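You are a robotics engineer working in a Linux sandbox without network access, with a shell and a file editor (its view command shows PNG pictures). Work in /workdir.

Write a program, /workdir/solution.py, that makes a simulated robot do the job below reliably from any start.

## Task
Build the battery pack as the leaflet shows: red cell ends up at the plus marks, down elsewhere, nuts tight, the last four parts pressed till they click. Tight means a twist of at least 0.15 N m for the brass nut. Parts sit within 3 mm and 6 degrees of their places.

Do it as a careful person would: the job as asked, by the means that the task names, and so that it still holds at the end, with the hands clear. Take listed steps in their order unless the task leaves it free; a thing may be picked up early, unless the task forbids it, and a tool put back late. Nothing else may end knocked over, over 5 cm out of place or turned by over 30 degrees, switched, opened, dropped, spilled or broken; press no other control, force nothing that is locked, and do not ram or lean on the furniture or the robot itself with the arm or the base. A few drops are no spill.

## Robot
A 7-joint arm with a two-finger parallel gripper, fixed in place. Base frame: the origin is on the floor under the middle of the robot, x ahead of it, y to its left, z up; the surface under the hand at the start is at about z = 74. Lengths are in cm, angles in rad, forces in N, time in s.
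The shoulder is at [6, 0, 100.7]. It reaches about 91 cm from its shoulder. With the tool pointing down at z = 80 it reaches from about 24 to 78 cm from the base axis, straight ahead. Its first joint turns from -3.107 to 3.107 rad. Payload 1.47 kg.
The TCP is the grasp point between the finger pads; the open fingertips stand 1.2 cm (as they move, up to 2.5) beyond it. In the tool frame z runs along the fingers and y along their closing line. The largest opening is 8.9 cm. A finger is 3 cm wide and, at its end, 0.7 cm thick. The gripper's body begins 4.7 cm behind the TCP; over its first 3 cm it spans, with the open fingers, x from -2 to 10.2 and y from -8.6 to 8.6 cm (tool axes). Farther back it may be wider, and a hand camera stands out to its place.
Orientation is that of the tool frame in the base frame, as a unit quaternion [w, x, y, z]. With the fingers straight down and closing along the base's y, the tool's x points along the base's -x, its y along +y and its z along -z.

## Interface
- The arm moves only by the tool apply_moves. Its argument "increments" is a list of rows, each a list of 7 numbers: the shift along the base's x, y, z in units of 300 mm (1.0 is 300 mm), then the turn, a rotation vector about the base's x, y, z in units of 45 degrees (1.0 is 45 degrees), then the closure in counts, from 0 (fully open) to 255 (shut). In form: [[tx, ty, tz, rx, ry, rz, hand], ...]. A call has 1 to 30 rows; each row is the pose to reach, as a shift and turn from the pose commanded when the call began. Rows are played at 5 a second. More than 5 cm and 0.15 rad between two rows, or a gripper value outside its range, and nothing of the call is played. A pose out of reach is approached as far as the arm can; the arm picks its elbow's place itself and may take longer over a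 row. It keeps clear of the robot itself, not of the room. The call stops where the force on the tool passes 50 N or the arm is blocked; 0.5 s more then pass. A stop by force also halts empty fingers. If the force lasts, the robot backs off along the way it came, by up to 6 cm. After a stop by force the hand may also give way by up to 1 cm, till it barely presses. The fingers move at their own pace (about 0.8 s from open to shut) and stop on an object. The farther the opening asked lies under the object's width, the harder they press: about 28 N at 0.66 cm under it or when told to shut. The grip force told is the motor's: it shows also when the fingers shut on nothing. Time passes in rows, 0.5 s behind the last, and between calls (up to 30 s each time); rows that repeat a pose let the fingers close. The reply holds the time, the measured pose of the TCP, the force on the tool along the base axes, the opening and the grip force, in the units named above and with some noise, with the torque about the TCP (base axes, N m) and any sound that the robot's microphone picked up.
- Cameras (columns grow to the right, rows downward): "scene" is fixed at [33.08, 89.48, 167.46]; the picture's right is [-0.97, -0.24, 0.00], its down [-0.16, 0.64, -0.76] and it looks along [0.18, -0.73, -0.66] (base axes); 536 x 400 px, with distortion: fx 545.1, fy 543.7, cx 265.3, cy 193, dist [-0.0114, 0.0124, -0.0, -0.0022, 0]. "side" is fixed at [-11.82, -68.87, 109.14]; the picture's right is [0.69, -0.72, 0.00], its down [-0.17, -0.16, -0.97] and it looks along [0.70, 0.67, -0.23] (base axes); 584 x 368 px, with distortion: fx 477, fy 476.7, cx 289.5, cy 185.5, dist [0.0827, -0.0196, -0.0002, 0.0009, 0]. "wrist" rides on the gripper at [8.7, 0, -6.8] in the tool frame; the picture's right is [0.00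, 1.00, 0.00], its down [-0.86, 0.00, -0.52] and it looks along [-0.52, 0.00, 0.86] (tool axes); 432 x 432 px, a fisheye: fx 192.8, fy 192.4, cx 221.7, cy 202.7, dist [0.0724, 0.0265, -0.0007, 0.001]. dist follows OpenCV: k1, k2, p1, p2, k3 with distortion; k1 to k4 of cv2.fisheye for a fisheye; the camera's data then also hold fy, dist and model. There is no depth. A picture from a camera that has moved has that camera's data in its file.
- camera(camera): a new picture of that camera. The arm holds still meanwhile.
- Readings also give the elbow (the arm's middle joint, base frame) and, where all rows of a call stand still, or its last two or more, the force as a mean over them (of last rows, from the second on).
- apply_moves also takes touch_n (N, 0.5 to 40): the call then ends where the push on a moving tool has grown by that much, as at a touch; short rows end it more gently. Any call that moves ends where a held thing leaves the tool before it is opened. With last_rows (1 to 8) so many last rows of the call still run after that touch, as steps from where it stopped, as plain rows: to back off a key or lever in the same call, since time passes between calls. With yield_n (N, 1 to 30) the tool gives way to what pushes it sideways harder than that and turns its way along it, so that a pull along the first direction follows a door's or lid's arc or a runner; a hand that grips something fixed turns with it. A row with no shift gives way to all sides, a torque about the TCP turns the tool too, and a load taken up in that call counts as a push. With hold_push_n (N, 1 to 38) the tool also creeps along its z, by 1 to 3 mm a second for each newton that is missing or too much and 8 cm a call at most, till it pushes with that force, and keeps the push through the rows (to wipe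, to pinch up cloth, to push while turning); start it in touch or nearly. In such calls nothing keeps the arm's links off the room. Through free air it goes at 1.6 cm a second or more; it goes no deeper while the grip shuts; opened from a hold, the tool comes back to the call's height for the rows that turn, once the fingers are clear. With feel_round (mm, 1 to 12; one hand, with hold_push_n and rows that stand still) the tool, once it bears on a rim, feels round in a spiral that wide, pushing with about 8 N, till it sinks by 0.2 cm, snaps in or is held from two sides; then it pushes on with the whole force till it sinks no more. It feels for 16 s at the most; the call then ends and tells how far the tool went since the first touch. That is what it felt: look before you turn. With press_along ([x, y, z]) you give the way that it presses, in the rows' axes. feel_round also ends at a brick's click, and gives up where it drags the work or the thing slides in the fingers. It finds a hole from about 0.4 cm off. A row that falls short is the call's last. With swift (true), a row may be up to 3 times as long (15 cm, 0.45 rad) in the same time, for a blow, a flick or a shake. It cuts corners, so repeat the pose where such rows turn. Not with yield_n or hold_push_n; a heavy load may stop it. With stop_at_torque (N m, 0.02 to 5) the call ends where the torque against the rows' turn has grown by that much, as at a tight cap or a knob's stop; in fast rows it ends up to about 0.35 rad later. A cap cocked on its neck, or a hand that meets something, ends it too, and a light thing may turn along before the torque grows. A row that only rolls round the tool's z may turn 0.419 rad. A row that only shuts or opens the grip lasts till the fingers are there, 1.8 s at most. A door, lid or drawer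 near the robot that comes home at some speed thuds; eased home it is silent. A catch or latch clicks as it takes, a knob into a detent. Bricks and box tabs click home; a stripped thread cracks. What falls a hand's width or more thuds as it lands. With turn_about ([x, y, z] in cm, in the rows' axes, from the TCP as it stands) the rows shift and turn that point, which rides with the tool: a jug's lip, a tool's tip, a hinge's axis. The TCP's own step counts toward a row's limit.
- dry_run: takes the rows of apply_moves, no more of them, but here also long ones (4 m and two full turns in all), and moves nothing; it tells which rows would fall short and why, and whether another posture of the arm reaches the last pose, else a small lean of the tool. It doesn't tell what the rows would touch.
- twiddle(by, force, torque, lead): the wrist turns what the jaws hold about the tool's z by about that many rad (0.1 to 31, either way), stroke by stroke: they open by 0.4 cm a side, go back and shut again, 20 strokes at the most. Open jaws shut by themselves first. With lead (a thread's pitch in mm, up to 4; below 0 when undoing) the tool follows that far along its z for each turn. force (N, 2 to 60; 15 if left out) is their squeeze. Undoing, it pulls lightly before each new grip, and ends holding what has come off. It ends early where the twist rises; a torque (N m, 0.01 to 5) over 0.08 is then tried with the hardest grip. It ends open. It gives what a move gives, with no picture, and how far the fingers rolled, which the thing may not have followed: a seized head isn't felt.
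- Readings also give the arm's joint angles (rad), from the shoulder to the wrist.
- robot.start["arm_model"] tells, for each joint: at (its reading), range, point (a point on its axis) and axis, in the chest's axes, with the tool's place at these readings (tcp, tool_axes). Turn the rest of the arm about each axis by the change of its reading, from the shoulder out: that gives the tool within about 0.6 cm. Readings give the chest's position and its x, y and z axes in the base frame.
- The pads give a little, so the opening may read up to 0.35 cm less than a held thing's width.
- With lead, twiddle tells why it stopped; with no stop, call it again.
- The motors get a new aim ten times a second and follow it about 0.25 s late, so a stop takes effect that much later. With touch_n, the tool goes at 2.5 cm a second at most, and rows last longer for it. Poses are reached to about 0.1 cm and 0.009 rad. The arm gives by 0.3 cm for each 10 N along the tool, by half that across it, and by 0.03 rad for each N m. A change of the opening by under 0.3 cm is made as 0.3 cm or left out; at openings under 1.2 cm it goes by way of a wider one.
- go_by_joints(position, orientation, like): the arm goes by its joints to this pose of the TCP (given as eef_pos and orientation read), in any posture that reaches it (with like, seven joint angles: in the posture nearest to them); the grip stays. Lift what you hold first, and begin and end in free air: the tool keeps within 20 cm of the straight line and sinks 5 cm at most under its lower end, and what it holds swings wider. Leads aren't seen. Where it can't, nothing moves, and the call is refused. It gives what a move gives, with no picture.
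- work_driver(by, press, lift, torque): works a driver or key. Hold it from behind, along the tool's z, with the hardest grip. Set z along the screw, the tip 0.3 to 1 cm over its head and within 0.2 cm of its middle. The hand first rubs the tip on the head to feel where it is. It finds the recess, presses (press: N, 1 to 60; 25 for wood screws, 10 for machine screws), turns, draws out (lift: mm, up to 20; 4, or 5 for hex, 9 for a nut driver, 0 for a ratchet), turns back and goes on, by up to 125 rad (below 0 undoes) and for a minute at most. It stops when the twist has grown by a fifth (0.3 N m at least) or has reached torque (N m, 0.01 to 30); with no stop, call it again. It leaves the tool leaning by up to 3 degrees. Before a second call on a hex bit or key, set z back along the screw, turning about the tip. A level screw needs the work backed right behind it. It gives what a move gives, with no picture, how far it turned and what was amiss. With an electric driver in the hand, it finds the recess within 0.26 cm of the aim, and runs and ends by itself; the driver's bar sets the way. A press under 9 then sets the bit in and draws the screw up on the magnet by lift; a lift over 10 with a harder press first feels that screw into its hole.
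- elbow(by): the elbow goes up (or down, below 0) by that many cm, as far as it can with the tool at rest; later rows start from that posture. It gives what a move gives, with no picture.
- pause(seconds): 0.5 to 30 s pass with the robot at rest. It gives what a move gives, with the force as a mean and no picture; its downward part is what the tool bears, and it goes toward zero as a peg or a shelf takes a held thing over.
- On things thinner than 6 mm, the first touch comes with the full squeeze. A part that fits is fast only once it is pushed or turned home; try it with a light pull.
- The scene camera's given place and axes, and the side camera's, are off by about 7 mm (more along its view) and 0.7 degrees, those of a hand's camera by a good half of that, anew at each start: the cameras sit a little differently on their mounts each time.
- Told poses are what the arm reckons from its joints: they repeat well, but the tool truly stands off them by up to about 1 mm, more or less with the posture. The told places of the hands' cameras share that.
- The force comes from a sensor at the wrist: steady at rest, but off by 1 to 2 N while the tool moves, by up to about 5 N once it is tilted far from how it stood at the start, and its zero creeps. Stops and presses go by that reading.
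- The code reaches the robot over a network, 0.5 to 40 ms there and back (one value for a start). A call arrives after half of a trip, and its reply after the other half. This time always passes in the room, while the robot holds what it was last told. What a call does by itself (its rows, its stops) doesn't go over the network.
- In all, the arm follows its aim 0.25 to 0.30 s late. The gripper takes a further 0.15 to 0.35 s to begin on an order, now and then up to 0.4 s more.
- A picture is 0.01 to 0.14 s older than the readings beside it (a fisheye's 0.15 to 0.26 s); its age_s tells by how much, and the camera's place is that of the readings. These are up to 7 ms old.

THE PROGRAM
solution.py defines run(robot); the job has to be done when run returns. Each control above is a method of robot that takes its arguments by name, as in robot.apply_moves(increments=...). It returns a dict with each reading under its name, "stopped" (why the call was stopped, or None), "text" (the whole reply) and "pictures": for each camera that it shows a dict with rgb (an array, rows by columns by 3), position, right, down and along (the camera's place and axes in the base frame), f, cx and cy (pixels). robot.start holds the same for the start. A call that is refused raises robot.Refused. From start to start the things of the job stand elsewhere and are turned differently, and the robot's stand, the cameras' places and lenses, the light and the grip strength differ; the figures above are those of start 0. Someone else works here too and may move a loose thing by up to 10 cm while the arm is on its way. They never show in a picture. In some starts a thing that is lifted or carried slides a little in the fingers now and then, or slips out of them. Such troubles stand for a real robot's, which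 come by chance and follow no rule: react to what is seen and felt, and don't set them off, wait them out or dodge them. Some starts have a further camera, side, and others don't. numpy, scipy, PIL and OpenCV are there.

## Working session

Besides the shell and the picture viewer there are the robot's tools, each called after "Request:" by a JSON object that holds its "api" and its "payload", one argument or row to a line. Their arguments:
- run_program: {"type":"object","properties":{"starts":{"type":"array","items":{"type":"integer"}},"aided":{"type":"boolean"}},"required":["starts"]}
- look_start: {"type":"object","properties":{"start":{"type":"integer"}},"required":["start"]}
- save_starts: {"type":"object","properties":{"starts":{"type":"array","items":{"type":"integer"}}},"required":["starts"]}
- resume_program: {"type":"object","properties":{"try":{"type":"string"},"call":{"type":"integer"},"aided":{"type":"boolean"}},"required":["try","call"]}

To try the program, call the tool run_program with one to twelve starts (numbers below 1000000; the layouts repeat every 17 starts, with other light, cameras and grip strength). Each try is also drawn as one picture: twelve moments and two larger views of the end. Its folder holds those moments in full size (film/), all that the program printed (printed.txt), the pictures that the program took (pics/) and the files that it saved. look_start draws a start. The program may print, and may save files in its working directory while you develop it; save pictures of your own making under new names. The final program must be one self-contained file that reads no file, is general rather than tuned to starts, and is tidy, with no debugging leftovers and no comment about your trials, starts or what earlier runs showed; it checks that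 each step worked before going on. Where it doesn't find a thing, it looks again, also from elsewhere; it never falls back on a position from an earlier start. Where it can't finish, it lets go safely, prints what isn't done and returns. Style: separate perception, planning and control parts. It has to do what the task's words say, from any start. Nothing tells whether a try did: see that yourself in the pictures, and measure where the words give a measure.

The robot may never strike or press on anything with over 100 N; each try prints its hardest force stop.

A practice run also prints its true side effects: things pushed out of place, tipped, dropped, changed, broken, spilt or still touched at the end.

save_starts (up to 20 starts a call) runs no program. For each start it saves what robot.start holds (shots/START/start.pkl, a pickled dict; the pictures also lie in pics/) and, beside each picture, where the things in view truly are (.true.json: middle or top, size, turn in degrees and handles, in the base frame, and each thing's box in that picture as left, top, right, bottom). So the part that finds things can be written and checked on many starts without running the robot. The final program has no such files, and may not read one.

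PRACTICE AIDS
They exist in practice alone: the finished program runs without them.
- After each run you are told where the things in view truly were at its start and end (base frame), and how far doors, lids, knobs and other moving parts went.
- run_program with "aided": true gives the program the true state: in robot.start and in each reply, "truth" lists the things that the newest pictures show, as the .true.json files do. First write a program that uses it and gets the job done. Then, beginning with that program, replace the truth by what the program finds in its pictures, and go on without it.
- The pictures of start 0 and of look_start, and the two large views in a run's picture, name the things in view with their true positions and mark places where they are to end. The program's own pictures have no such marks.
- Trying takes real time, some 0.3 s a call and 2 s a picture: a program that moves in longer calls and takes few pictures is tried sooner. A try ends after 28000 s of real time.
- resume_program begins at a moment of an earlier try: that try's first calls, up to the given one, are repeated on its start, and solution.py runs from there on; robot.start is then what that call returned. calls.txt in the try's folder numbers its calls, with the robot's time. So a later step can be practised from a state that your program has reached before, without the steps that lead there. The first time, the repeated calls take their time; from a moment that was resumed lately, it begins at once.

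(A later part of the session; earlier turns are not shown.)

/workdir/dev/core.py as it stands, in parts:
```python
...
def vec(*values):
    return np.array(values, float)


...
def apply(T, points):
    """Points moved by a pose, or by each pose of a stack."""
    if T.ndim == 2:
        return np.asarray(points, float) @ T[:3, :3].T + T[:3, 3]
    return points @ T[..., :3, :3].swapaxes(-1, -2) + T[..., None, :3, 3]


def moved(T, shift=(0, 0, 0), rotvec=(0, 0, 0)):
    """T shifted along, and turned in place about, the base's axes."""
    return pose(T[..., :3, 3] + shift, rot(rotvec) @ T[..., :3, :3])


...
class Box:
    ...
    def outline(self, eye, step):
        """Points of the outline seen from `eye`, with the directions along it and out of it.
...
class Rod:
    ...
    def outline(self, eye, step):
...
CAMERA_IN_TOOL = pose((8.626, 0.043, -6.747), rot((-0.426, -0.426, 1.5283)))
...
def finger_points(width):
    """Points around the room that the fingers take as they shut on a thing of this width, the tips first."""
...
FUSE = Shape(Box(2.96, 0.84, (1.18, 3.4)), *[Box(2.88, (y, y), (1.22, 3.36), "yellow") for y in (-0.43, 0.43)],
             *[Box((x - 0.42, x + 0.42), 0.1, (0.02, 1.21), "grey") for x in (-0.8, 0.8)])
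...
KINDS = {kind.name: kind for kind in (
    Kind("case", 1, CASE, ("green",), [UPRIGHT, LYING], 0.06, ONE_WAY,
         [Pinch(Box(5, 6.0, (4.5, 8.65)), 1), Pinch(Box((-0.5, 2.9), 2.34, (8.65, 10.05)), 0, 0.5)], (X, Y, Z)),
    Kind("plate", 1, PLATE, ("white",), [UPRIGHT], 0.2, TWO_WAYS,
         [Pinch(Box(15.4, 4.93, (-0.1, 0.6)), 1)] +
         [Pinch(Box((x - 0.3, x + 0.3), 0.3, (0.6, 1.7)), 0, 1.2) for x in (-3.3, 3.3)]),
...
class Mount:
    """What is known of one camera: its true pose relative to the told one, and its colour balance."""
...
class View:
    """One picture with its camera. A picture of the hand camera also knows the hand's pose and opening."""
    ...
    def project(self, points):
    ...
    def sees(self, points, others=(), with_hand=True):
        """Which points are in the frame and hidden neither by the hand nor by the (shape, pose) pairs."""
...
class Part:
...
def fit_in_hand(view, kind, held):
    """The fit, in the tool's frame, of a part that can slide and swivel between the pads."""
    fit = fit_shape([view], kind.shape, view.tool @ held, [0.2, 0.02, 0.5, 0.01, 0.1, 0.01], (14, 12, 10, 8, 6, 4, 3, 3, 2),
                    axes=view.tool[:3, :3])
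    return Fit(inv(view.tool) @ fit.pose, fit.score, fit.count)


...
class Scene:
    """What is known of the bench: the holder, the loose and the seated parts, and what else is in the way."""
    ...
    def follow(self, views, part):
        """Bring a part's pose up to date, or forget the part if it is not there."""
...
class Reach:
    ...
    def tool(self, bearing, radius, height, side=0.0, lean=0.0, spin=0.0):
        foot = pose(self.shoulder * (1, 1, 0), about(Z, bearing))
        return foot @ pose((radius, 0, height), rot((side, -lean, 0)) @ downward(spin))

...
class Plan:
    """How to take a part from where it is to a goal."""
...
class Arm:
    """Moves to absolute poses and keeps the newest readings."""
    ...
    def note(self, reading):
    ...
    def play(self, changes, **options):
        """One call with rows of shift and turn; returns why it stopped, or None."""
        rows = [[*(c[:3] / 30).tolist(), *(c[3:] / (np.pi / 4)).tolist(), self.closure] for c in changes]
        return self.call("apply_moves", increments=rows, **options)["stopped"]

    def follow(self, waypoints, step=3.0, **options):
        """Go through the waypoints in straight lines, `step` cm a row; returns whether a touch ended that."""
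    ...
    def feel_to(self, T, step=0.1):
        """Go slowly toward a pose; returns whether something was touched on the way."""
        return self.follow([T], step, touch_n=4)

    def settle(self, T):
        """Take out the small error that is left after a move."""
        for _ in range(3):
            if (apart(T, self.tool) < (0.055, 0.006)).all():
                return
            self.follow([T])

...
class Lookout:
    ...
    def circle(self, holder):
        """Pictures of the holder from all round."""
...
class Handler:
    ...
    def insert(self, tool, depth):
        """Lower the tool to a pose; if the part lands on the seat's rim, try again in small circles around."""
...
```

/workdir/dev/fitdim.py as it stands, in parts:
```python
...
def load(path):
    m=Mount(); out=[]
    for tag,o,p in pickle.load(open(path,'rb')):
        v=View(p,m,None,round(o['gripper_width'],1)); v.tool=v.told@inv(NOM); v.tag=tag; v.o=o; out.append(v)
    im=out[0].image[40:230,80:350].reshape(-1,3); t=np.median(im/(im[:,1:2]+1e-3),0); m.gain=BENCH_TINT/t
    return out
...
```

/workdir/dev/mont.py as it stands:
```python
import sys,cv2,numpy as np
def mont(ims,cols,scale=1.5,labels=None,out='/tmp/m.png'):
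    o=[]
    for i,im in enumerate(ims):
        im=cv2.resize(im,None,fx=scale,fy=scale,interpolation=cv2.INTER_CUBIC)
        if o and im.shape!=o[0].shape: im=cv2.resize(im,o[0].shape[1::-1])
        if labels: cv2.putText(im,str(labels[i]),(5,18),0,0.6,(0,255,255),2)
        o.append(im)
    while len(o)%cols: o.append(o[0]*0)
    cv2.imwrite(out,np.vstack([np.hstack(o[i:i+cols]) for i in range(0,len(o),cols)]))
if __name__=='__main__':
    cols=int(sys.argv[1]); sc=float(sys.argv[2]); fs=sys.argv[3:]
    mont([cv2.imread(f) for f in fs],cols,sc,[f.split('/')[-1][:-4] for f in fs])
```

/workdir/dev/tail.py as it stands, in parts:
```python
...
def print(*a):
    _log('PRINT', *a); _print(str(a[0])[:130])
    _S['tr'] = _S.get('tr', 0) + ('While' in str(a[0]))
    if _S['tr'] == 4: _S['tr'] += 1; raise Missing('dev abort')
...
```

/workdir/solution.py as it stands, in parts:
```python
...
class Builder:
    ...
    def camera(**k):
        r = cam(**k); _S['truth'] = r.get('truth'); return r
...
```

```bash
cd /workdir
grep -n "transfer plate\|STAGE plate" runs/025_start12/log.txt | head -1; awk '/seen plate/{f=1} f' runs/025_start12/log.txt | cut -c1-175 | head -90
```

```text
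66: 735 #116 transfer plate c1.4 w0.6 tilt 4/0 to [57.55 -1.88 81.66] real 544
 735 #116   seen plate [ 63.98 -19.89  76.21] t4 err[-0.02  0.01 -0.09] dt0 s0.98
 735 #116 transfer plate c1.4 w0.6 tilt 4/0 to [57.55 -1.88 81.66] real 544
 752 #118   hand d[-0.04  0.    0.14  0.   -0.03 -0.  ] s0.97 n216 t4 err[ 0.02  0.05 -0.07] dt1 w 0.4
 756 #119   hand d[ 0.    0.    0.02 -0.    0.    0.  ] s0.88 n215 t1 err[ 0.02  0.08 -0.1 ] dt-1 w 0.4
 769 #119   in probes 2 [0.2  0.01 0.24] [-0.3 -0.2 -0.2]
 787 #122   seen plate [57.64 -1.94 82.59] t1 err[-0.06 -0.04 -0.01] dt1 s0.95
 803 #125   seen nut [66.58  0.62 74.61] t0 err[-0.02  0.02 -0.09] dt0 s0.86
 803 #125 transfer nut c0.7 w2.2 tilt 0/0 to [57.55  4.72 83.61] real 596
 822 #127   hand d[ 0.   -0.   -0.03  0.   -0.01  0.  ] s0.57 n47 t1 err[-0.    0.02 -0.12] dt1 w 2.15
 827 #128   hand d[ 0.01  0.   -0.01 -0.   -0.01 -0.  ] s0.53 n47 t1 err[-0.02 -0.01 -0.1 ] dt1 w 2.15
 833 #128   in probes 1 [ 0.02 -0.03  0.01] [-1.2  0.2  1.9]
 850 #131   seen nut [57.55  4.7  83.66] t0 err[-0.05  0.   -0.04] dt0 s0.75
 930 #131   screw 31.4 0.05 (19.024, False)
 988 #131   screw 12.4 0.05 (12.392, False)
1002 #134   seen nut [57.57  4.61 83.16] t0 err[-0.03  0.01 -0.04] dt0 s0.72
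1016 #137   seen nut [69.95  9.16 74.61] t0 err[-0.05  0.06 -0.09] dt0 s0.91
1016 #137 transfer nut c0.2 w2.2 tilt 0/0 to [57.54 -8.48 83.61] real 829
1030 #139   hand d[-0.    0.   -0.03 -0.   -0.01 -0.  ] s0.56 n45 t0 err[-0.05  0.02 -0.18] dt0 w 2.15
1036 #140   hand d[ 0.   -0.   -0.02 -0.   -0.01 -0.  ] s0.53 n45 t1 err[-0.03 -0.02 -0.03] dt1 w 2.15
1042 #140   in probes 1 [-0.   -0.03 -0.02] [ 0.6 -0.4  0.8]
1059 #143   seen nut [57.56 -8.52 83.63] t0 err[-0.04 -0.02 -0.07] dt0 s0.74
1128 #143   screw 31.4 0.05 (16.057, False)
1201 #143   screw 15.4 0.05 (15.359, False)
1216 #146   seen nut [57.58 -8.52 83.12] t1 err[-0.02 -0.02 -0.08] dt1 s0.74
1254 #146   EVENT None the twist at the wrist rose to the torque asked for [57.56 -8.57 85.02] [-0.3  0.9 -0.2] 3.27
1255 #146   screw 25.0 0.05 (5.585, True)
1298 #146   EVENT None the twist at the wrist rose to the torque asked for [57.62  4.65 85.18] [ 0.1  0.6 -0.1] 3.35
1299 #146   screw 25.0 0.05 (5.201, True)
1341 #146   EVENT None the twist at the wrist rose to the torque asked for [57.57  4.64 85.12] [-0.5  0.9 -0.2] 3.27
1342 #146   screw 12.0 0.25 (2.827, True)
1376 #146   EVENT None the twist at the wrist rose to the torque asked for [57.53 -8.56 85.15] [-0.3  0.6 -0.3] 3.35
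1377 #146   screw 12.0 0.25 (3.526, True)
1396 #146   EVENT None the twist at the wrist rose to the torque asked for [57.65  4.62 85.07] [-0.2  0.7 -0.2] 3.27
1398 #146   screw 12.0 0.25 (0.279, True)
1420 #146   EVENT None the twist at the wrist rose to the torque asked for [57.56 -8.52 84.92] [-0.3  0.7 -0.3] 3.35
1422 #146   screw 12.0 0.25 (0.716, True)
1442 #146   EVENT None the twist at the wrist rose to the torque asked for [57.51  4.7  85.13] [-0.3  0.7 -0.4] 3.27
1443 #146   screw 12.0 0.25 (0.279, True)
1466 #146   EVENT None the twist at the wrist rose to the torque asked for [57.63 -8.51 85.06] [-0.5  0.6 -0.1] 3.35
1468 #146   screw 12.0 0.25 (0.89, True)
1488 #146   EVENT None the twist at the wrist rose to the torque asked for [57.56  4.64 85.11] [-0.4  0.9 -0.1] 3.27
1489 #146   screw 12.0 0.25 (0.297, True)
1510 #146   EVENT None the twist at the wrist rose to the torque asked for [57.56 -8.57 85.11] [-0.1  1.2 -0.1] 3.27
1512 #146   screw 12.0 0.25 (0.017, True)
1527 #149   seen board [ 71.7  -23.94  76.12] t0 err[ 0.    0.06 -0.08] dt0 s0.94
1527 #149 transfer board c0.7 w2.8 tilt 7/7 to [57.65 -1.94 82.79] real 1472
1544 #151   hand d[-0.    0.    0.01 -0.    0.02  0.  ] s0.73 n113 t1 err[-0.   -0.01 -0.2 ] dt1 w 2.8
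1549 #152   hand d[ 0.   -0.   -0.    0.    0.01 -0.  ] s0.70 n113 t2 err[-0.07  0.03 -0.09] dt1 w 2.8
1555 #152   in probes 1 [ 0.01 -0.02 -0.05] [-0.6  0.3  0. ]
1573 #155   seen board [57.67 -1.92 83.35] t1 err[-0.03 -0.02 -0.15] dt1 s0.93
1591 #155   EVENT snap None [57.68 -2.   86.35] [ 1.1 -1.1 30.8] 0.0
1593 #155   press True
1608 #158   seen board [57.68 -1.93 83.19] t1 err[-0.02  0.07 -0.11] dt1 s0.93
1623 #161   seen case [ 53.08 -28.63  78.95] t0 err[-0.02 -0.03 -0.05] dt0 s0.65
1623 #161 transfer case c0.5 w6.0 tilt 0/0 to [57.55 -1.88 75.93] real 1543
1642 #163   hand d[-0.09  0.   -0.01 -0.    0.    0.  ] s0.89 n241 t0 err[ 0.03  0.08 -0.13] dt0 w 6.0
1646 #164   hand d[-0.03  0.    0.   -0.   -0.   -0.  ] s0.88 n249 t0 err[-0.01  0.11 -0.11] dt-1 w 6.0
1658 #164   in probes 1 [ 0.07 -0.01  0.07] [ 0.   1.  -0.1]
1674 #167   seen case [57.55 -1.88 81.  ] t1 err[-0.05  0.02 -0.1 ] dt1 s0.70
1690 #167   EVENT snap None [57.64 -2.23 88.41] [ 2.5 -1.2 20.4] 0.0
1693 #167   press True
1709 #170   seen case [57.55 -1.9  80.87] t1 err[-0.05 -0.   -0.13] dt1 s0.67
1724 #173   seen cap [ 50.23 -11.83  74.67] t0 s0.92
1724 #173 transfer cap c2.2 w4.1 tilt 22/22 to [57.49 -3.09 84.77] real 1622
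1742 #175   hand d[ 0.01  0.   -0.02  0.    0.01  0.  ] s0.86 n82 t1 w 4.08
1746 #176   hand d[ 0.07 -0.   -0.05  0.    0.   -0.  ] s0.91 n83 t1 w 4.08
1754 #176   in probes 1 [ 0.   -0.   -0.14] [0.7 0.2 0. ]
1772 #179   seen cap [57.55 -3.08 85.56] t1 s0.98
1789 #179   EVENT snap None [57.58 -3.07 88.71] [ 3.7 -0.5 29.5] 0.0
1792 #179   press True
1808 #182   seen cap [57.56 -3.12 85.45] t1 s0.97
1825 #185   seen fuse [64.88 36.11 74.29] t90 err[-0.02  0.01 -0.11] dt0 s0.85
1825 #185 transfer fuse c3.3 w2.9 tilt 60/30 to [57.5   3.11 85.28] real 1703
1844 #187   hand d[ 0.05 -0.   -0.11  0.    0.01 -0.  ] s0.68 n64 t91 err[-0.14 -0.07 -0.11] dt1 w 2.92
1850 #188   hand d[-0.04 -0.    0.12 -0.    0.01  0.  ] s0.56 n66 t1 err[-0.09  0.09 -0.02] dt0 w 2.92
1852 #189   hand d[-0.06  0.    0.07 -0.    0.02  0.  ] s0.58 n66 t2 err[-0.18 -0.01 -0.11] dt1 w 2.92
1952 #190   hand d[ 0.07 -0.   -0.08  0.    0.01 -0.  ] s0.90 n64 t91 err[-0.16 -0.03  0.04] dt1 w 2.88
1957 #190   in probes 1 [0.03 0.04 0.05] [1.  0.  2.3]
1959 #190 PRINT While placing the fuse: the part does not go in
1989 #196   seen fuse [64.89 36.16 74.29] t90 err[-0.01  0.06 -0.11] dt0 s0.90
1989 #196 transfer fuse c3.3 w2.9 tilt 60/30 to [57.5   3.11 85.28] real 1950
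2007 #198   hand d[ 0.01 -0.   -0.08 -0.    0.02 -0.  ] s0.65 n64 t91 err[-0.08 -0.07 -0.04] dt1 w 2.88
2014 #199   hand d[-0.04 -0.    0.1  -0.    0.02  0.  ] s0.65 n64 t2 err[-0.17  0.03 -0.05] dt2 w 2.88
2016 #200   hand d[-0.04  0.    0.05  0.    0.02 -0.  ] s0.54 n64 t2 err[-0.23  0.05 -0.09] dt1 w 2.88
2117 #201   hand d[ 0.08 -0.   -0.08 -0.    0.01 -0.  ] s0.85 n64 t92 err[-0.15 -0.05 -0.  ] dt2 w 2.88
2120 #201   in probes 1 [0.01 0.03 0.05] [2.  0.6 3.1]
2123 #201 PRINT While placing the fuse: the part does not go in
2154 #207   seen fuse [64.89 36.2  74.29] t90 err[-0.11  0.   -0.11] dt0 s0.88
2154 #207 transfer fuse c3.3 w2.9 tilt 60/30 to [57.5   3.11 85.28] real 2184
2171 #209   hand d[ 0.02 -0.   -0.08 -0.    0.01  0.  ] s0.62 n64 t91 err[-0.08  0.   -0.06] dt1 w 2.88
```

```bash
cd /workdir && awk '/cannot be gripped/{f=1} f' runs/025_start16/log.txt | cut -c1-175 | grep -v "hand d" | head -70; echo; grep -B6 -A30 "left the tool" runs/025_start5/log.txt | cut -c1-175 | head -50; grep -h "in probes" runs/025_start*/log.txt | awk '{print $5}' | sort | uniq -c
```

```text
 762 #121 PRINT While placing cell 4 of the front row: the cell cannot be gripped
 792 #124   seen cell [61.39 -9.26 78.54] t179 err[-0.01  0.04  0.04] dt-1 s0.57
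 808 #127   seen cell [63.58 28.02 77.15] t0 err[-0.02  0.02 -0.05] dt0 s0.87
 808 #127 transfer cell c1.0 w1.8 tilt 0/0 to [ 61.36 -11.6   79.72] real 617
 838 #130   in probes 1 [-0.03 -0.03 -0.12] [-0.8 -0.4  1.2]
 855 #133   seen cell [ 61.39 -11.59  78.52] t1 err[0.09 0.01 0.02] dt1 s0.79
 869 #136   seen plate [ 49.34 -25.59  74.77] t0 err[ 0.04  0.01 -0.03] dt0 s0.98
 869 #136 transfer plate c1.4 w0.6 tilt 0/0 to [62.65 -6.9  81.72] real 661
 900 #139   in probes 1 [0.09 0.07 0.2 ] [ 0.3 -0.2 -0.2]
 919 #142   seen plate [62.65 -6.86 82.6 ] t1 err[-0.05  0.04  0.  ] dt1 s0.98
 932 #145   seen nut [69.39 -1.32 74.67] t0 err[-0.01 -0.02 -0.03] dt0 s0.89
 932 #145 transfer nut c0.6 w2.2 tilt 7/8 to [62.63 -0.3  83.67] real 708
 960 #148   in probes 1 [-0.03  0.    0.05] [-0.3  0.  -0.2]
 978 #151   seen nut [62.61 -0.33 83.67] t1 err[ 0.01 -0.03 -0.03] dt1 s0.76
1058 #151   screw 31.4 0.05 (19.024, False)
1118 #151   screw 12.4 0.05 (12.392, False)
1132 #154   seen nut [62.7  -0.31 83.19] t1 err[ 0.1  -0.01 -0.01] dt1 s0.76
1148 #157   seen nut [75.83 -2.71 74.67] t0 err[ 0.03 -0.01 -0.03] dt0 s0.88
1148 #157 transfer nut c0.3 w2.2 tilt 0/0 to [ 62.67 -13.5   83.67] real 949
1173 #160   in probes 1 [ 0.    0.01 -0.02] [-0.5 -0.9 -0.5]
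1190 #163   seen nut [ 62.67 -13.52  83.67] t0 err[ 0.07 -0.02 -0.03] dt0 s0.73
1261 #163   screw 31.4 0.05 (16.057, False)
1331 #163   screw 15.4 0.05 (15.359, False)
1345 #166   seen nut [ 62.63 -13.55  83.16] t0 err[ 0.03  0.05 -0.04] dt0 s0.74
1396 #166   EVENT None the twist at the wrist rose to the torque asked for [ 62.58 -13.5   85.1 ] [-0.2 -0.3 -0.7] 3.36
1397 #166   screw 25.0 0.05 (5.009, True)
1441 #166   EVENT None the twist at the wrist rose to the torque asked for [62.63 -0.32 85.23] [-0.1  0.1 -1.1] 3.36
1442 #166   screw 25.0 0.05 (5.655, True)
1476 #166   EVENT None the twist at the wrist rose to the torque asked for [62.66 -0.32 85.21] [ 0.3 -0.2 -1.2] 3.28
1477 #166   screw 12.0 0.25 (3.368, True)
1496 #166   EVENT None the twist at the wrist rose to the torque asked for [ 62.6  -13.55  85.12] [ 0.1 -0.2 -0.5] 3.28
1497 #166   screw 12.0 0.25 (0.017, True)
1551 #166   EVENT None the twist at the wrist rose to the torque asked for [62.65 -0.41 85.26] [-0.2  0.1 -0.7] 3.39
1552 #166   screw 12.0 0.25 (4.416, True)
1573 #166   EVENT None the twist at the wrist rose to the torque asked for [ 62.62 -13.56  85.19] [-0.1 -0.2 -1. ] 3.28
1574 #166   screw 12.0 0.25 (0.017, True)
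1596 #166   EVENT None the twist at the wrist rose to the torque asked for [62.8  -0.32 85.07] [-0.4 -0.3 -0.8] 3.36
1598 #166   screw 12.0 0.25 (0.733, True)
1646 #166   EVENT None the twist at the wrist rose to the torque asked for [ 62.55 -13.5   84.96] [-0.2  0.  -0.8] 3.25
1647 #166   screw 12.0 0.25 (3.56, True)
1669 #166   EVENT None the twist at the wrist rose to the torque asked for [62.76 -0.32 85.14] [ 0.1 -0.1 -0.5] 3.39
1670 #166   screw 12.0 0.25 (0.785, True)
1689 #166   EVENT None the twist at the wrist rose to the torque asked for [ 62.67 -13.55  85.16] [ 0.1  0.1 -0.4] 3.28
1690 #166   screw 12.0 0.25 (0.035, True)
1690 #166 PRINT Stopped: the nuts do not get tight. Not done: tightening the nuts, clicking in the circuit board, clicking in the case, clicking in the cap, clicking in the fu
1693 #166 END real 1618

 665 #100   in probes 1 [ 0.02 -0.04 -0.1 ] [-0.4  0.9  0.6]
 683 #103   LOST cell [56.32 -4.28 79.63] t180 err[0.02 0.02 1.13] dt-0
 741 #118 survey case88 plat96 boar80 cap96 fuse84 cell77 nut89 nut84 cell78 cell64 cell78 cell60 cell78 cell78 cell52 cell74 holder [57.61 -1.92 73.91] real 554
 776 #121   seen plate [47.38 -6.38 75.34] t5 err[-0.02  0.02  0.04] dt0 s0.99
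 776 #121 STAGE plate c1.5 w4.9 tilt 5/0 to [ 35.81 -40.15  73.92] real 579
 797 #123   hand d[ 0.01 -0.    0.   -0.   -0.   -0.  ] s0.95 n140 t5 err[-0.04  0.    0.  ] dt0 w 4.86
 801 #123   EVENT None stopped in row 17: the held thing left the tool; the commanded pose is now the measured one [ 44.64 -25.08  88.12] [-0.8  0.3  1.6] 3.81
 804 #123 PRINT While placing cell 4 of the front row: stopped in row 17: the held thing left the tool; the commanded pose is now the measured one
 871 #141 survey case66 boar80 cap98 fuse84 cell75 nut91 nut85 cell78 cell64 cell78 cell60 cell78 cell78 cell52 cell74 holder [57.61 -1.92 73.91] real 650
 903 #144   seen cell [66.01 32.93 77.14] t0 err[ 0.01  0.03 -0.06] dt0 s0.86
 903 #144 PRINT While placing cell 4 of the front row: the cell cannot be gripped
 918 #147   seen cell [66.   32.92 77.14] t0 err[ 0.    0.02 -0.06] dt0 s0.85
 972 #162 survey case62 boar80 cap97 fuse86 cell78 nut90 nut86 cell78 cell64 cell78 cell60 cell78 cell78 cell52 cell74 holder [57.61 -1.92 73.91] real 730
1004 #165   seen cell [66.02 32.93 77.14] t0 err[ 0.02  0.03 -0.06] dt0 s0.86
1004 #165 PRINT While placing cell 4 of the front row: the cell cannot be gripped
1019 #168   seen cell [66.03 32.93 77.14] t0 err[ 0.03  0.03 -0.06] dt0 s0.86
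1073 #183 survey case65 boar84 cap97 fuse85 cell77 nut91 nut84 cell78 cell64 cell78 cell60 cell78 cell78 cell52 cell74 plat99 holder [57.61 -1.92 73.91] real 813
1108 #186   seen plate [ 45.32 -23.79  80.82] t0 err[0.02 0.01 0.02] dt0 s0.98
1108 #186 STAGE plate c0.5 w4.9 tilt 0/0 to [ 36.01 -39.95  73.92] real 834
1124 #188   hand d[-0.03 -0.    0.01 -0.   -0.    0.  ] s0.95 n140 t0 err[-0.01  0.07 -0.05] dt0 w 4.86
1133 #189   hand d[-0.  0.  0. -0. -0.  0.] s0.97 n140 t0 err[-0.05  0.05  0.  ] dt0 w 4.86
1139 #189   in probes 1 [ 0.1  -0.    0.08] [-0.8  0.6  0.9]
1157 #192   seen plate [ 36.04 -39.88  74.76] t0 err[-0.06  0.02 -0.04] dt0 s0.98
1192 #198   seen cell [66.02 32.94 77.14] t0 err[ 0.02  0.04 -0.06] dt0 s0.87
1192 #198 PRINT While placing cell 4 of the front row: the cell cannot be gripped
1192 #198 PRINT Stopped: dev abort. Not done: placing cell 4 of the front row, placing cell 5 of the front row, placing the contact plate, screwing on the left nut, screwing o
1196 #198 END real 896
     64 1
      1 13
      1 2
      1 5
```

```bash
cd /workdir && grep -n "def resume16" -A12 dev/x.py | cut -c1-200; grep -n "in probes 13\|in probes 5" -B5 runs/025_start*/log.txt | cut -c1-190; awk '/seen fuse/{f=1} f' runs/025_start7/log.txt | cut -c1-175 | head -16;  grep -h "screw 12.0" runs/025_start7/log.txt
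```

```text
32:def resume16(robot,closure=0):
33-    a=Arm(robot); a.closure=closure; m=vec(0.34285,-0.10218,0.20387,0.00563,0.00264,-0.00114); a.mount.offset=pose(m[:3],rot(m[3:]))
34-    return a,pose([62.627,-6.958,73.955],rot(Z*np.radians(-89.76)))
35-LOG=[]
36-def snap(a,tag):
37-    r=a.robot.camera(camera='wrist'); p=r['pictures']['wrist']; LOG.append((tag,{**{k:v for k,v in a.reading.items() if k!='pictures'},'truth':r.get('truth')},p)); pickle.dump(LOG,open('log.pkl','w
38-    v=View(p,a.mount,opening=round(a.opening,2)); v.tool=v.told@inv(CAMERA_IN_TOOL); return v
39-def tr(a,name):
40-    print('  truth',[(t['centre'],t['yaw'],t['tilt'],t['foot_top_z']) for t in truth(a,name)])
41-def unwind(a):
42-    j=a.reading['joint angles'][6]
43-    a.follow([moved(a.tool,rotvec=Z*j/2),moved(a.tool,rotvec=Z*j)])
44-def push(a,H,inh,forces=(3,10,20,30,38),way=-Z):
runs/025_start12/log.txt-153-2154 #207 transfer fuse c3.3 w2.9 tilt 60/30 to [57.5   3.11 85.28] real 2184
runs/025_start12/log.txt-154-2171 #209   hand d[ 0.02 -0.   -0.08 -0.    0.01  0.  ] s0.62 n64 t91 err[-0.08  0.   -0.06] dt1 w 2.88
runs/025_start12/log.txt-155-2178 #210   hand d[-0.05  0.    0.14  0.    0.01 -0.  ] s0.58 n64 t1 err[-0.14  0.01 -0.11] dt-0 w 2.88
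runs/025_start12/log.txt-156-2180 #211   hand d[-0.06 -0.    0.07 -0.    0.02 -0.  ] s0.61 n66 t2 err[-0.26  0.03 -0.12] dt1 w 2.88
runs/025_start12/log.txt-157-2181 #212   hand d[-0.05  0.    0.07  0.    0.03 -0.  ] s0.64 n66 t2 err[-0.44  0.08 -0.19] dt0 w 2.88
runs/025_start12/log.txt:158:2245 #212   in probes 13 [-0.29  0.04  0.21] [0.9 1.1 1.5]
--
runs/025_start16/log.txt-33- 408 #67   seen cell [ 63.95 -11.6   78.51] t0 err[0.05 0.   0.01] dt0 s0.77
runs/025_start16/log.txt-34- 424 #70   seen cell [70.41 16.78 77.8 ] t2 err[ 0.01  0.08 -0.  ] dt2 s0.80
runs/025_start16/log.txt-35- 424 #70 transfer cell c0.9 w1.8 tilt 2/0 to [61.32 -2.22 79.72] real 331
runs/025_start16/log.txt-36- 440 #72   hand d[ 0.06 -0.   -0.1  -0.   -0.01 -0.  ] s0.56 n68 t2 err[-0.02  0.05 -0.01] dt2 w 1.8
runs/025_start16/log.txt-37- 448 #73   hand d[ 0.07  0.   -0.01 -0.    0.01  0.  ] s0.66 n70 t0 err[0.05 0.01 0.12] dt-2 w 1.8
runs/025_start16/log.txt:38: 475 #73   in probes 5 [-0.14 -0.03 -0.02] [-0.1  0.3 -0.5]
1746 #193   seen fuse [76.02  4.49 74.45] t90 err[ 0.02 -0.01  0.05] dt0 s0.94
1746 #193 STAGE fuse c2.1 w2.9 tilt 7/7 to [ 48.53 -21.81  74.45] real 1560
1767 #195   hand d[ 0.02  0.    0.08 -0.   -0.01  0.  ] s0.27 n58 t91 err[-0.05 -0.07 -0.15] dt1 w 2.88
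1777 #196   hand d[ 0.   -0.   -0.01  0.   -0.04 -0.  ] s0.65 n58 t93 err[-0.05 -0.04 -0.2 ] dt3 w 2.88
1781 #196   in probes 1 [ 0.06  0.02 -0.01] [-1.   1.1  2.4]
1801 #199   seen fuse [ 50.16 -22.41  74.45] t90 err[-0.04 -0.01  0.05] dt0 s0.89
1814 #202   seen fuse [ 50.16 -22.42  74.45] t90 err[-0.04 -0.02  0.05] dt0 s0.89
1814 #202 transfer fuse c3.4 w2.9 tilt 38/53 to [57.49 17.98 85.35] real 1603
1831 #204   hand d[0.01 0.   0.04 0.   0.   0.  ] s0.54 n47 t90 err[-0.01  0.01 -0.04] dt-0 w 2.88
1838 #205   hand d[ 0.02  0.    0.27  0.    0.03 -0.  ] s0.72 n51 t2 err[ 0.   -0.05  0.14] dt1 w 2.88
1840 #206   hand d[-0.01  0.    0.04  0.    0.01  0.  ] s0.66 n52 t1 err[-0.03 -0.03  0.09] dt-0 w 2.88
1932 #207   hand d[ 0.03 -0.    0.34 -0.    0.05 -0.  ] s0.53 n52 t87 err[-0.01 -0.02  0.15] dt4 w 2.88
1934 #208   hand d[-0.   -0.    0.22 -0.    0.04 -0.  ] s0.69 n55 t88 err[-0.12  0.04 -0.01] dt2 w 2.88
1936 #209   hand d[ 0.   -0.    0.06 -0.    0.01 -0.  ] s0.60 n41 t89 err[-0.14  0.08 -0.03] dt1 w 2.88
1941 #209   in probes 1 [ 0.01 -0.05  0.06] [ 0.8 -0.3  2.4]
1944 #209 PRINT While placing the fuse: the part does not go in
1304 #144   screw 12.0 0.25 (1.763, True)
1330 #144   screw 12.0 0.25 (1.03, True)
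1351 #144   screw 12.0 0.25 (0.017, True)
1371 #144   screw 12.0 0.25 (0.297, True)
```

```bash
cd /workdir && cat > dev/st.py <<'E'
"""Load a try's state.pkl and pictures."""
import sys,glob,json,pickle,os,time; sys.path.insert(0,'/workdir/dev')
from core import *
np.set_printoptions(precision=2, suppress=True, linewidth=200)
NM = dict(case='pack case', plate='contact plate', board='circuit board', cap='terminal guard', fuse='blade fuse', cell='battery cell', nut='brass nut')
class Try:
    def __init__(s,name):
        s.dir='/workdir/runs/'+name; s.S=pickle.load(open(s.dir+'/state.pkl','rb')); s.ev=s.S['ev']
        s.mount=Mount(); s.mount.offset=s.S['offset']; s.mount.gain=s.S['gain']
        s.files=sorted([f for f in glob.glob(s.dir+'/pics/*_wrist.png') if not f.endswith('/000_wrist.png')],key=lambda f:int(f.split('/')[-1].split('_')[0]))
        s.op=dict(s.S['views'])
        s.calls=[int(l.split()[0]) for l in open(s.dir+'/calls.txt') if 'camera' in l] if os.path.exists(s.dir+'/calls.txt') else []
    def view(s,n):
        f=s.files[n-1]; p=json.load(open(f[:-4]+'.json')); p['rgb']=cv2.imread(f)[...,::-1]
        v=View(p,s.mount,opening=s.op[n]); v.tool=v.told@inv(CAMERA_IN_TOOL); v.n=n; v.file=f; return v
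    def scene(s,n,tag='update'):
        """scene at the last event of that tag whose last picture is <= n, and its views"""
        e=[e for e in s.ev if e[0]==tag and max(e[1])<=n][-1]
        sc=Scene(s.S['frame']); sc.holder=e[2]; sc.leaflet,sc.clutter,sc.bare=[np.float32(m) for m in s.S['maps']]
        sc.parts=[Part(KINDS[k],P,c,seated=se) for k,P,c,se in e[3]]
        return sc,[s.view(i) for i in e[1]],e[4]
def crop(v,point,r=60,things=(),scale=3):
    im=cv2.resize(cv2.imread(v.file),None,fx=scale,fy=scale,interpolation=cv2.INTER_CUBIC)
    for sh,T in things:
        rows,_=sh.outline(apply(inv(T),v.eye),0.25); P=apply(T,rows[:,:3]); P=P[v.sees(P)]
        for q in v.project(P): cv2.circle(im,tuple(np.int32((q+.5)*scale)),1,(0,255,0),-1)
    c=(v.project(point)+.5)*scale
    return cv2.getRectSubPix(im,(2*r*scale,2*r*scale),tuple(map(float,c)))
from mont import mont
E
python - <<'E'
import sys; sys.path.insert(0,'/workdir/dev')
from st import *
for name in ['023_start12','023_start7','023_start5','023_start16','025_start12','025_start7','025_start5','025_start16']:
    t=Try(name); prev=None; big=[]; n=0
    for e in t.ev:
        if e[0]!='hand': prev=None; continue
        c=[x for x in e[4] if x['name']==NM[e[2]]]
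        if not c: continue
        v=t.view(e[1][0]); x=min(c,key=lambda x:norm(vec(*x['centre'])-apply(v.tool@e[3],KINDS[e[2]].shape.middle)))
        p=apply(inv(v.tool),vec(*x['centre']))
        if prev is not None:
            n+=1
            if norm(p-prev)>0.17: big.append((e[1][0],e[2],p-prev))
        prev=p
    print(name,len(t.files),len(t.op),n,big)
E
```

```text
023_start12 193 193 45 [(188, 'cell', array([0.04, 0.04, 0.33]))]
023_start7 109 109 17 [(37, 'cell', array([-0.01, -0.01, -0.22])), (55, 'cell', array([-0.17,  0.08,  0.06])), (66, 'cell', array([ 0.02, -0.01,  0.2 ]))]
023_start5 140 140 32 [(136, 'cell', array([-0.02,  0.06,  0.17]))]
023_start16 141 141 41 []
025_start12 256 252 30 []
025_start7 240 236 29 [(44, 'cell', array([-0.11,  0.04,  0.42])), (162, 'case', array([0.17, 0.01, 0.29])), (205, 'fuse', array([-0.12, -0.05,  0.35])), (207, 'fuse', array([0.16, 0.  , 0.07]))]
025_start5 198 198 12 [(44, 'cell', array([-0.03,  0.01,  0.23]))]
025_start16 166 166 15 []
```

```bash
cd /workdir && sed -n 158,175p runs/025_start12/log.txt | cut -c1-170; python - <<'E'
import sys; sys.path.insert(0,'/workdir/dev')
from st import *
ims=[];L=[]
for name,ns in (('025_start12',[187,188,212]),('025_start7',[204,205,206])):
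    t=Try(name)
    for n in ns:
        e=[e for e in t.ev if e[0]=='hand' and e[1]==[n]][0]; v=t.view(n); f=fit_in_hand(v,KINDS['fuse'],e[3])
        ims.append(crop(v,apply(v.tool@f.pose,Z*1.5),45,[(FUSE,v.tool@f.pose)],4)); L.append(n)
    print(name,[t.calls[n-1] for n in ns])
mont(ims,3,1,L)
E
```

```text
2245 #212   in probes 13 [-0.29  0.04  0.21] [0.9 1.1 1.5]
2264 #215   LOST fuse [57.22  3.14 87.2 ] t0 err[-16.58  -0.96  12.8 ] dt-90
2319 #230 survey cell84 cell65 cell83 cell65 cell84 cell81 cell61 cell78 cell61 cell79 plat95 nut72 nut74 boar93 case67 cap97 fuse81 holder [57.55 -1.88 73.86] real 2384
2339 #233   seen fuse [73.82  4.19 74.29] t90 err[ 0.02  0.09 -0.11] dt-0 s0.86
2339 #233 STAGE fuse c2.1 w2.9 tilt 15/15 to [ 50.16 -19.33  74.29] real 2402
2361 #235   hand d[ 0.01 -0.    0.02  0.   -0.03 -0.  ] s0.59 n60 t92 err[ 0.02  0.01 -0.27] dt2 w 2.88
2371 #236   hand d[-0.   -0.   -0.03  0.   -0.03 -0.  ] s0.70 n60 t94 err[-0.01  0.06 -0.2 ] dt4 w 2.88
2375 #236   in probes 1 [ 0.06 -0.04  0.05] [0.  0.9 2.6]
2393 #239   seen fuse [ 51.8  -19.98  74.29] t90 err[-0.    0.02 -0.11] dt-0 s0.85
2406 #242   seen fuse [ 51.81 -19.99  74.29] t90 err[ 0.01  0.01 -0.11] dt-0 s0.86
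2406 #242 transfer fuse c3.3 w2.9 tilt 37/52 to [57.5   3.11 85.28] real 2443
2424 #244   hand d[-0.03  0.   -0.19 -0.   -0.01  0.  ] s0.59 n51 t91 err[ 0.12  0.01 -0.04] dt1 w 2.88
2431 #245   hand d[ 0.01 -0.    0.08 -0.    0.02  0.  ] s0.63 n51 t1 err[0.01 0.06 0.05] dt1 w 2.88
2533 #246   hand d[ 0.01 -0.    0.14 -0.    0.03  0.  ] s0.65 n52 t89 err[ 0.04  0.01 -0.06] dt-0 w 2.88
2536 #246   in probes 1 [0.01 0.03 0.01] [0.3 1.2 1.2]
2539 #246 PRINT While placing the fuse: the part does not go in
2570 #252   seen fuse [ 51.82 -19.94  74.29] t90 err[ 0.02  0.06 -0.11] dt-0 s0.88
2570 #252 transfer fuse c3.3 w2.9 tilt 37/52 to [57.5   3.11 85.28] real 2692
025_start12 [892, 896, 1164]
025_start7 [909, 913, 916]
```

View /tmp/m.png

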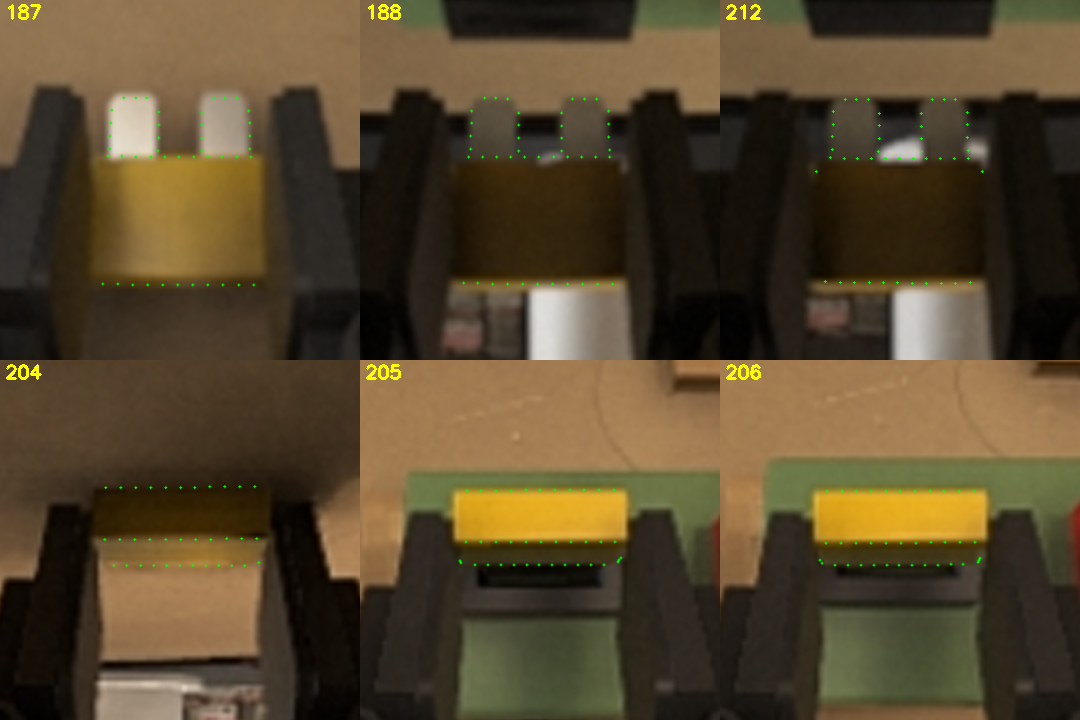

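```bash
cd /workdir && cat > dev/e20.py <<'E'

np.set_printoptions(precision=2, suppress=True, linewidth=200)
def run(robot):
    arm = Arm(robot); arm.closure = 255
    f = open('log.txt', 'w')
    def tr():
        r = robot.camera(camera='wrist')
        return [(t['centre'], t['tilt'], t['foot_top_z'], t['yaw']) for t in r['truth'] if t['name'] in ('blade fuse','pack case')]
    print('start', arm.tool[:3, 3], arm.tool[:3,2], arm.force, tr(), file=f)
    T0 = arm.tool
    for dz in (1.2, 1.5, 1.8, 2.1, 2.4):
        t = arm.feel_to(moved(T0, -Z * dz), 0.1)
        print(dz, t, arm.tool[:3, 3] - T0[:3, 3], arm.force, tr()[-1], file=f, flush=True)
        if t: break
    robot.camera(camera='scene')
    for k in range(2):
        r = robot.apply_moves(increments=[[0,0,-.25/30,0,0,0,255]]*2); arm.note(r)
        print('plain', arm.tool[:3, 3] - T0[:3, 3], arm.force, r['ft_torque'], tr()[-1], file=f, flush=True)
    print(apply(arm.tool, finger_points(2.92))[:,2].min(), file=f)
E
cat dev/core.py dev/e20.py > solution.py
```

```text
(no output)
```

Request:
{"api": "resume_program", "payload": {
  "try": "025_start7",
  "call": 916,
  "aided": true
}}

```text
start 7: the program ran to its end; ended at 1847 s after 12 calls; force stops 0; side effects: pack fuse is still touched; picture: runs/026_start7/film.png
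truly, at the start (base frame, cm): battery cell middle [42.1, 41.6, 77.2], turned -94.0 degrees; battery cell middle [56.7, 32.3, 77.8], turned 90.0 degrees; battery cell middle [73.8, 24.7, 77.2], turned -55.0 degrees; battery cell middle [56.7, 36.7, 77.8], turned 90.0 degrees; battery cell middle [54.2, 43.1, 77.2], turned -136.0 degrees; battery cell middle [68.3, 26.0, 77.2], turned -41.0 degrees; battery cell middle [69.9, 36.7, 77.8], turned 90.0 degrees; battery cell middle [41.8, 26.4, 77.2], turned 162.0 degrees; battery cell middle [65.5, 32.3, 77.8], turned 90.0 degrees; battery cell middle [69.0, 42.5, 77.2], turned 13.0 degrees; contact plate middle [59.9, -16.5, 75.2], turned 71.0 degrees; brass nut middle [60.3, 26.4, 74.7], turned -106.0 degrees; brass nut middle [64.9, 17.9, 74.7], turned -177.0 degrees; circuit board middle [74.1, -20.7, 75.8], turned 29.0 degrees; pack case middle [45.5, -8.3, 77.0], turned 86.0 degrees; blade fuse middle [76.0, 4.5, 74.4], turned 36.0 degrees
truly, at the end (base frame, cm): battery cell middle [56.3, 8.3, 78.5], turned 155.0 degrees; battery cell middle [58.9, 15.3, 78.5], turned 147.0 degrees; battery cell middle [58.9, 13.0, 78.5], turned 11.0 degrees; battery cell middle [56.3, 15.3, 78.5], turned 64.0 degrees; battery cell middle [56.3, 17.7, 78.5], turned -169.0 degrees; battery cell middle [58.9, 17.7, 78.5], turned -119.0 degrees; battery cell middle [56.3, 10.6, 78.5], turned 84.0 degrees; battery cell middle [58.9, 8.3, 78.5], turned -176.0 degrees; battery cell middle [58.9, 10.7, 78.5], turned 146.0 degrees; battery cell middle [56.3, 13.0, 78.5], turned 12.0 degrees; contact plate middle [57.6, 13.0, 82.6], turned 89.0 degrees; brass nut middle [57.6, 19.6, 83.1], turned 111.0 degrees; circuit board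 middle [57.6, 13.0, 83.3], turned 89.0 degrees; pack case middle [57.6, 13.0, 81.0], turned -90.0 degrees; blade fuse middle [57.6, 18.0, 87.3], turned 90.0 degrees; terminal guard middle [57.6, 11.8, 85.5], turned 90.0 degrees
```

```bash
cd /workdir && d=$(ls -d runs/* | tail -1); echo $d; cat $d/log.txt; ls $d/pics
```

```text
runs/026_start7
start [54.8  17.94 91.07] [ 0.78  0.   -0.63] [-0.7  0.8 -0.3] [([57.6, 13.0, 81.0], 0, [75.9, 86.0], -90.0), ([57.6, 18.0, 89.0], 1, [87.3, 90.7], 90.0)]
1.2 False [ 0.04 -0.01 -1.24] [-0.3  1.4 -0.6] ([57.6, 18.0, 87.7], 1, [86.0, 89.4], 90.0)
1.5 False [ 0.    0.01 -1.47] [-0.3  1.3 -0.3] ([57.6, 18.0, 87.5], 0, [85.8, 89.2], 90.0)
1.8 True [ 0.04  0.02 -1.56] [-0.3  0.9  0.9] ([57.6, 18.0, 87.4], 1, [85.7, 89.1], 90.0)
plain [ 0.03  0.02 -1.65] [-1.9  0.4  4.4] [-0.15, -0.19, -0.06] ([57.6, 18.0, 87.3], 1, [85.7, 89.0], 90.0)
plain [ 0.04  0.04 -1.73] [-2.7  0.2  6.5] [-0.17, -0.2, -0.07] ([57.6, 18.0, 87.3], 1, [85.6, 89.0], 90.0)
86.60462038344272
978_wrist.json
978_wrist.png
979_wrist.json
979_wrist.png
981_wrist.json
981_wrist.png
983_wrist.json
983_wrist.png
985_wrist.json
985_wrist.png
986_scene.json
986_scene.png
988_wrist.json
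988_wrist.png
990_wrist.json
990_wrist.png
```

```bash
cd /workdir && cat > dev/e20.py <<'E'

np.set_printoptions(precision=2, suppress=True, linewidth=200)
def run(robot):
    arm = Arm(robot); arm.closure = 255
    f = open('log.txt', 'w')
    def tr():
        r = robot.camera(camera='wrist')
        return [(t['centre'], t['tilt'], t['foot_top_z'][0]) for t in r['truth'] if t['name'] in ('blade fuse',)]
    T0 = arm.tool
    for dx, dy in ((-0.3,0),(-0.2,0), (-0.1,0), (0,0), (0.1,0), (0.2,0), (0.3, 0), (-0.1,0.15), (-0.1,-0.15)):
        A = moved(T0, vec(dx, dy, -1.0))
        arm.follow([moved(arm.tool, Z * (A[2,3] - arm.tool[2,3])), A]); arm.settle(A); f0 = arm.force
        t = arm.feel_to(moved(A, -Z * 1.3), 0.1)
        a = arm.tool[:3, 3] - T0[:3, 3], arm.force - f0
        arm.play([np.r_[0,0,-.3,0,0,0]])
        print(dx, dy, t, *a, '|', arm.tool[:3, 3] - T0[:3, 3], arm.force - f0, tr(), file=f, flush=True)
    arm.follow([moved(arm.tool, Z * 1)])
E
cat dev/core.py dev/e20.py > solution.py
```

```text
(no output)
```

Request:
{"api": "resume_program", "payload": {
  "try": "025_start7",
  "call": 916,
  "aided": true
}}

```text
start 7: the program ran to its end; ended at 1893 s after 61 calls; force stops 0; side effects: pack fuse is still touched; picture: runs/027_start7/film.png
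truly, at the start (base frame, cm): battery cell middle [42.1, 41.6, 77.2], turned -94.0 degrees; battery cell middle [56.7, 32.3, 77.8], turned 90.0 degrees; battery cell middle [73.8, 24.7, 77.2], turned -55.0 degrees; battery cell middle [56.7, 36.7, 77.8], turned 90.0 degrees; battery cell middle [54.2, 43.1, 77.2], turned -136.0 degrees; battery cell middle [68.3, 26.0, 77.2], turned -41.0 degrees; battery cell middle [69.9, 36.7, 77.8], turned 90.0 degrees; battery cell middle [41.8, 26.4, 77.2], turned 162.0 degrees; battery cell middle [65.5, 32.3, 77.8], turned 90.0 degrees; battery cell middle [69.0, 42.5, 77.2], turned 13.0 degrees; contact plate middle [59.9, -16.5, 75.2], turned 71.0 degrees; brass nut middle [60.3, 26.4, 74.7], turned -106.0 degrees; brass nut middle [64.9, 17.9, 74.7], turned -177.0 degrees; circuit board middle [74.1, -20.7, 75.8], turned 29.0 degrees; pack case middle [45.5, -8.3, 77.0], turned 86.0 degrees; blade fuse middle [76.0, 4.5, 74.4], turned 36.0 degrees
truly, at the end (base frame, cm): pack case middle [57.6, 13.0, 81.0], turned -90.0 degrees; blade fuse middle [57.5, 17.8, 88.1], turned 90.0 degrees; terminal guard middle [57.6, 11.8, 85.5], turned 90.0 degrees; cell holder middle [57.6, 13.0, 79.2], turned -90.0 degrees; slotted block middle [69.6, 10.0, 74.8], turned -90.0 degrees; drilled block middle [61.0, 34.4, 75.2], turned -90.0 degrees; battery pack leaflet middle [92.0, 21.2, 87.3], turned -86.0 degrees; ribbed rest middle [71.0, -14.0, 74.8], turned -108.0 degrees
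```

```bash
cd /workdir && d=$(ls -d runs/* | tail -1); echo $d; cat $d/log.txt; sed -n 1,40p dev/e13.py | cut -c1-180
```

```text
runs/027_start7
-0.3 0 True [-0.28  0.04 -1.33] [-0.2  0.1  1.1] | [-0.28  0.05 -1.34] [-2.1 -0.5  5.8] [([57.3, 18.0, 87.6], 0, 86.0)]
-0.2 0 True [-0.2   0.03 -1.31] [0.1 0.  0.2] | [-0.09  0.04 -1.43] [2.7 0.4 2.2] [([57.5, 18.0, 87.6], 0, 85.9)]
-0.1 0 True [-0.07  0.04 -1.58] [0.1 0.3 1.1] | [-0.1   0.04 -1.66] [-0.5  0.8  4.6] [([57.5, 18.0, 87.3], 1, 85.6)]
0 0 True [ 0.02  0.06 -1.57] [-0.2  0.2  1.6] | [ 0.02  0.06 -1.62] [-1.8 -0.5  5.4] [([57.6, 18.1, 87.4], 1, 85.7)]
0.1 0 True [ 0.12  0.04 -1.46] [-0.5 -0.1  0.1] | [ 0.14  0.03 -1.45] [-2.3 -0.8  5.5] [([57.7, 18.0, 87.6], 0, 85.9)]
0.2 0 True [ 0.16  0.02 -1.39] [-0.3  0.1  0.1] | [ 0.16  0.02 -1.4 ] [-2.5 -0.5  4.9] [([57.7, 18.0, 87.6], 0, 85.9)]
0.3 0 True [ 0.32  0.03 -1.32] [-0.5 -0.3  1.1] | [ 0.41  0.02 -1.35] [-1.6 -0.7  5.1] [([57.9, 18.0, 87.6], 1, 86.0)]
-0.1 0.15 True [-0.04  0.14 -1.48] [ 1.2 -0.3  0.4] | [-0.11  0.18 -1.54] [ 0.1 -1.3  3.9] [([57.5, 18.1, 87.4], 2, 85.8)]
-0.1 -0.15 True [-0.11 -0.07 -1.57] [0.  0.4 1.4] | [-0.13 -0.02 -1.63] [-1.5  0.1  4.6] [([57.5, 17.9, 87.4], 2, 85.7)]
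def run(robot):
    a,H=resume16(robot,140); C=H@pose((-.06,.05,1.9))
    T=pose(apply(C,(-5,0,13.2+2.43)),downward(0)); a.follow([moved(T,Z*4)]); a.set_opening(0); a.follow([T]); rest=a.force; inh=inv(a.tool)@C@pose((-5,0,13.2-3.35))
    push(a,C,inh,(3,)); lean=np.zeros(6); total=np.zeros(6)
    for i in range(12):
        off=difference(T,a.tool); off[2]=0; load=a.force-rest; off[:2]+=.02*load[:2]
        if load[2]>38 or 'heard' in a.reading: break
        step=off+lean; step[2]=-.35; lean+=.5*off*(i>0); total+=step
        a.note(robot.apply_moves(increments=[[*(step[:3]/30).tolist(),*(step[3:]/(np.pi/4)).tolist(),255]])); print(total,difference(a.tool,T),a.force,a.reading.get('heard'),[(t['c
    a.note(robot.apply_moves(increments=[[*(-total[:3]*k/30).tolist(),*(-total[3:]*k/(np.pi/4)).tolist(),255] for k in (.25,.5,.75,1)])); say(a,'back'); print(difference(a.tool,T))
    tr(a,'fuse'); a.follow([moved(T,Z*4)]); a.set_opening(6)
    for yaw in (-2,0,2): a.follow([pose(a.tool[:3,3],downward(yaw))]); snap(a,'fuse')
```

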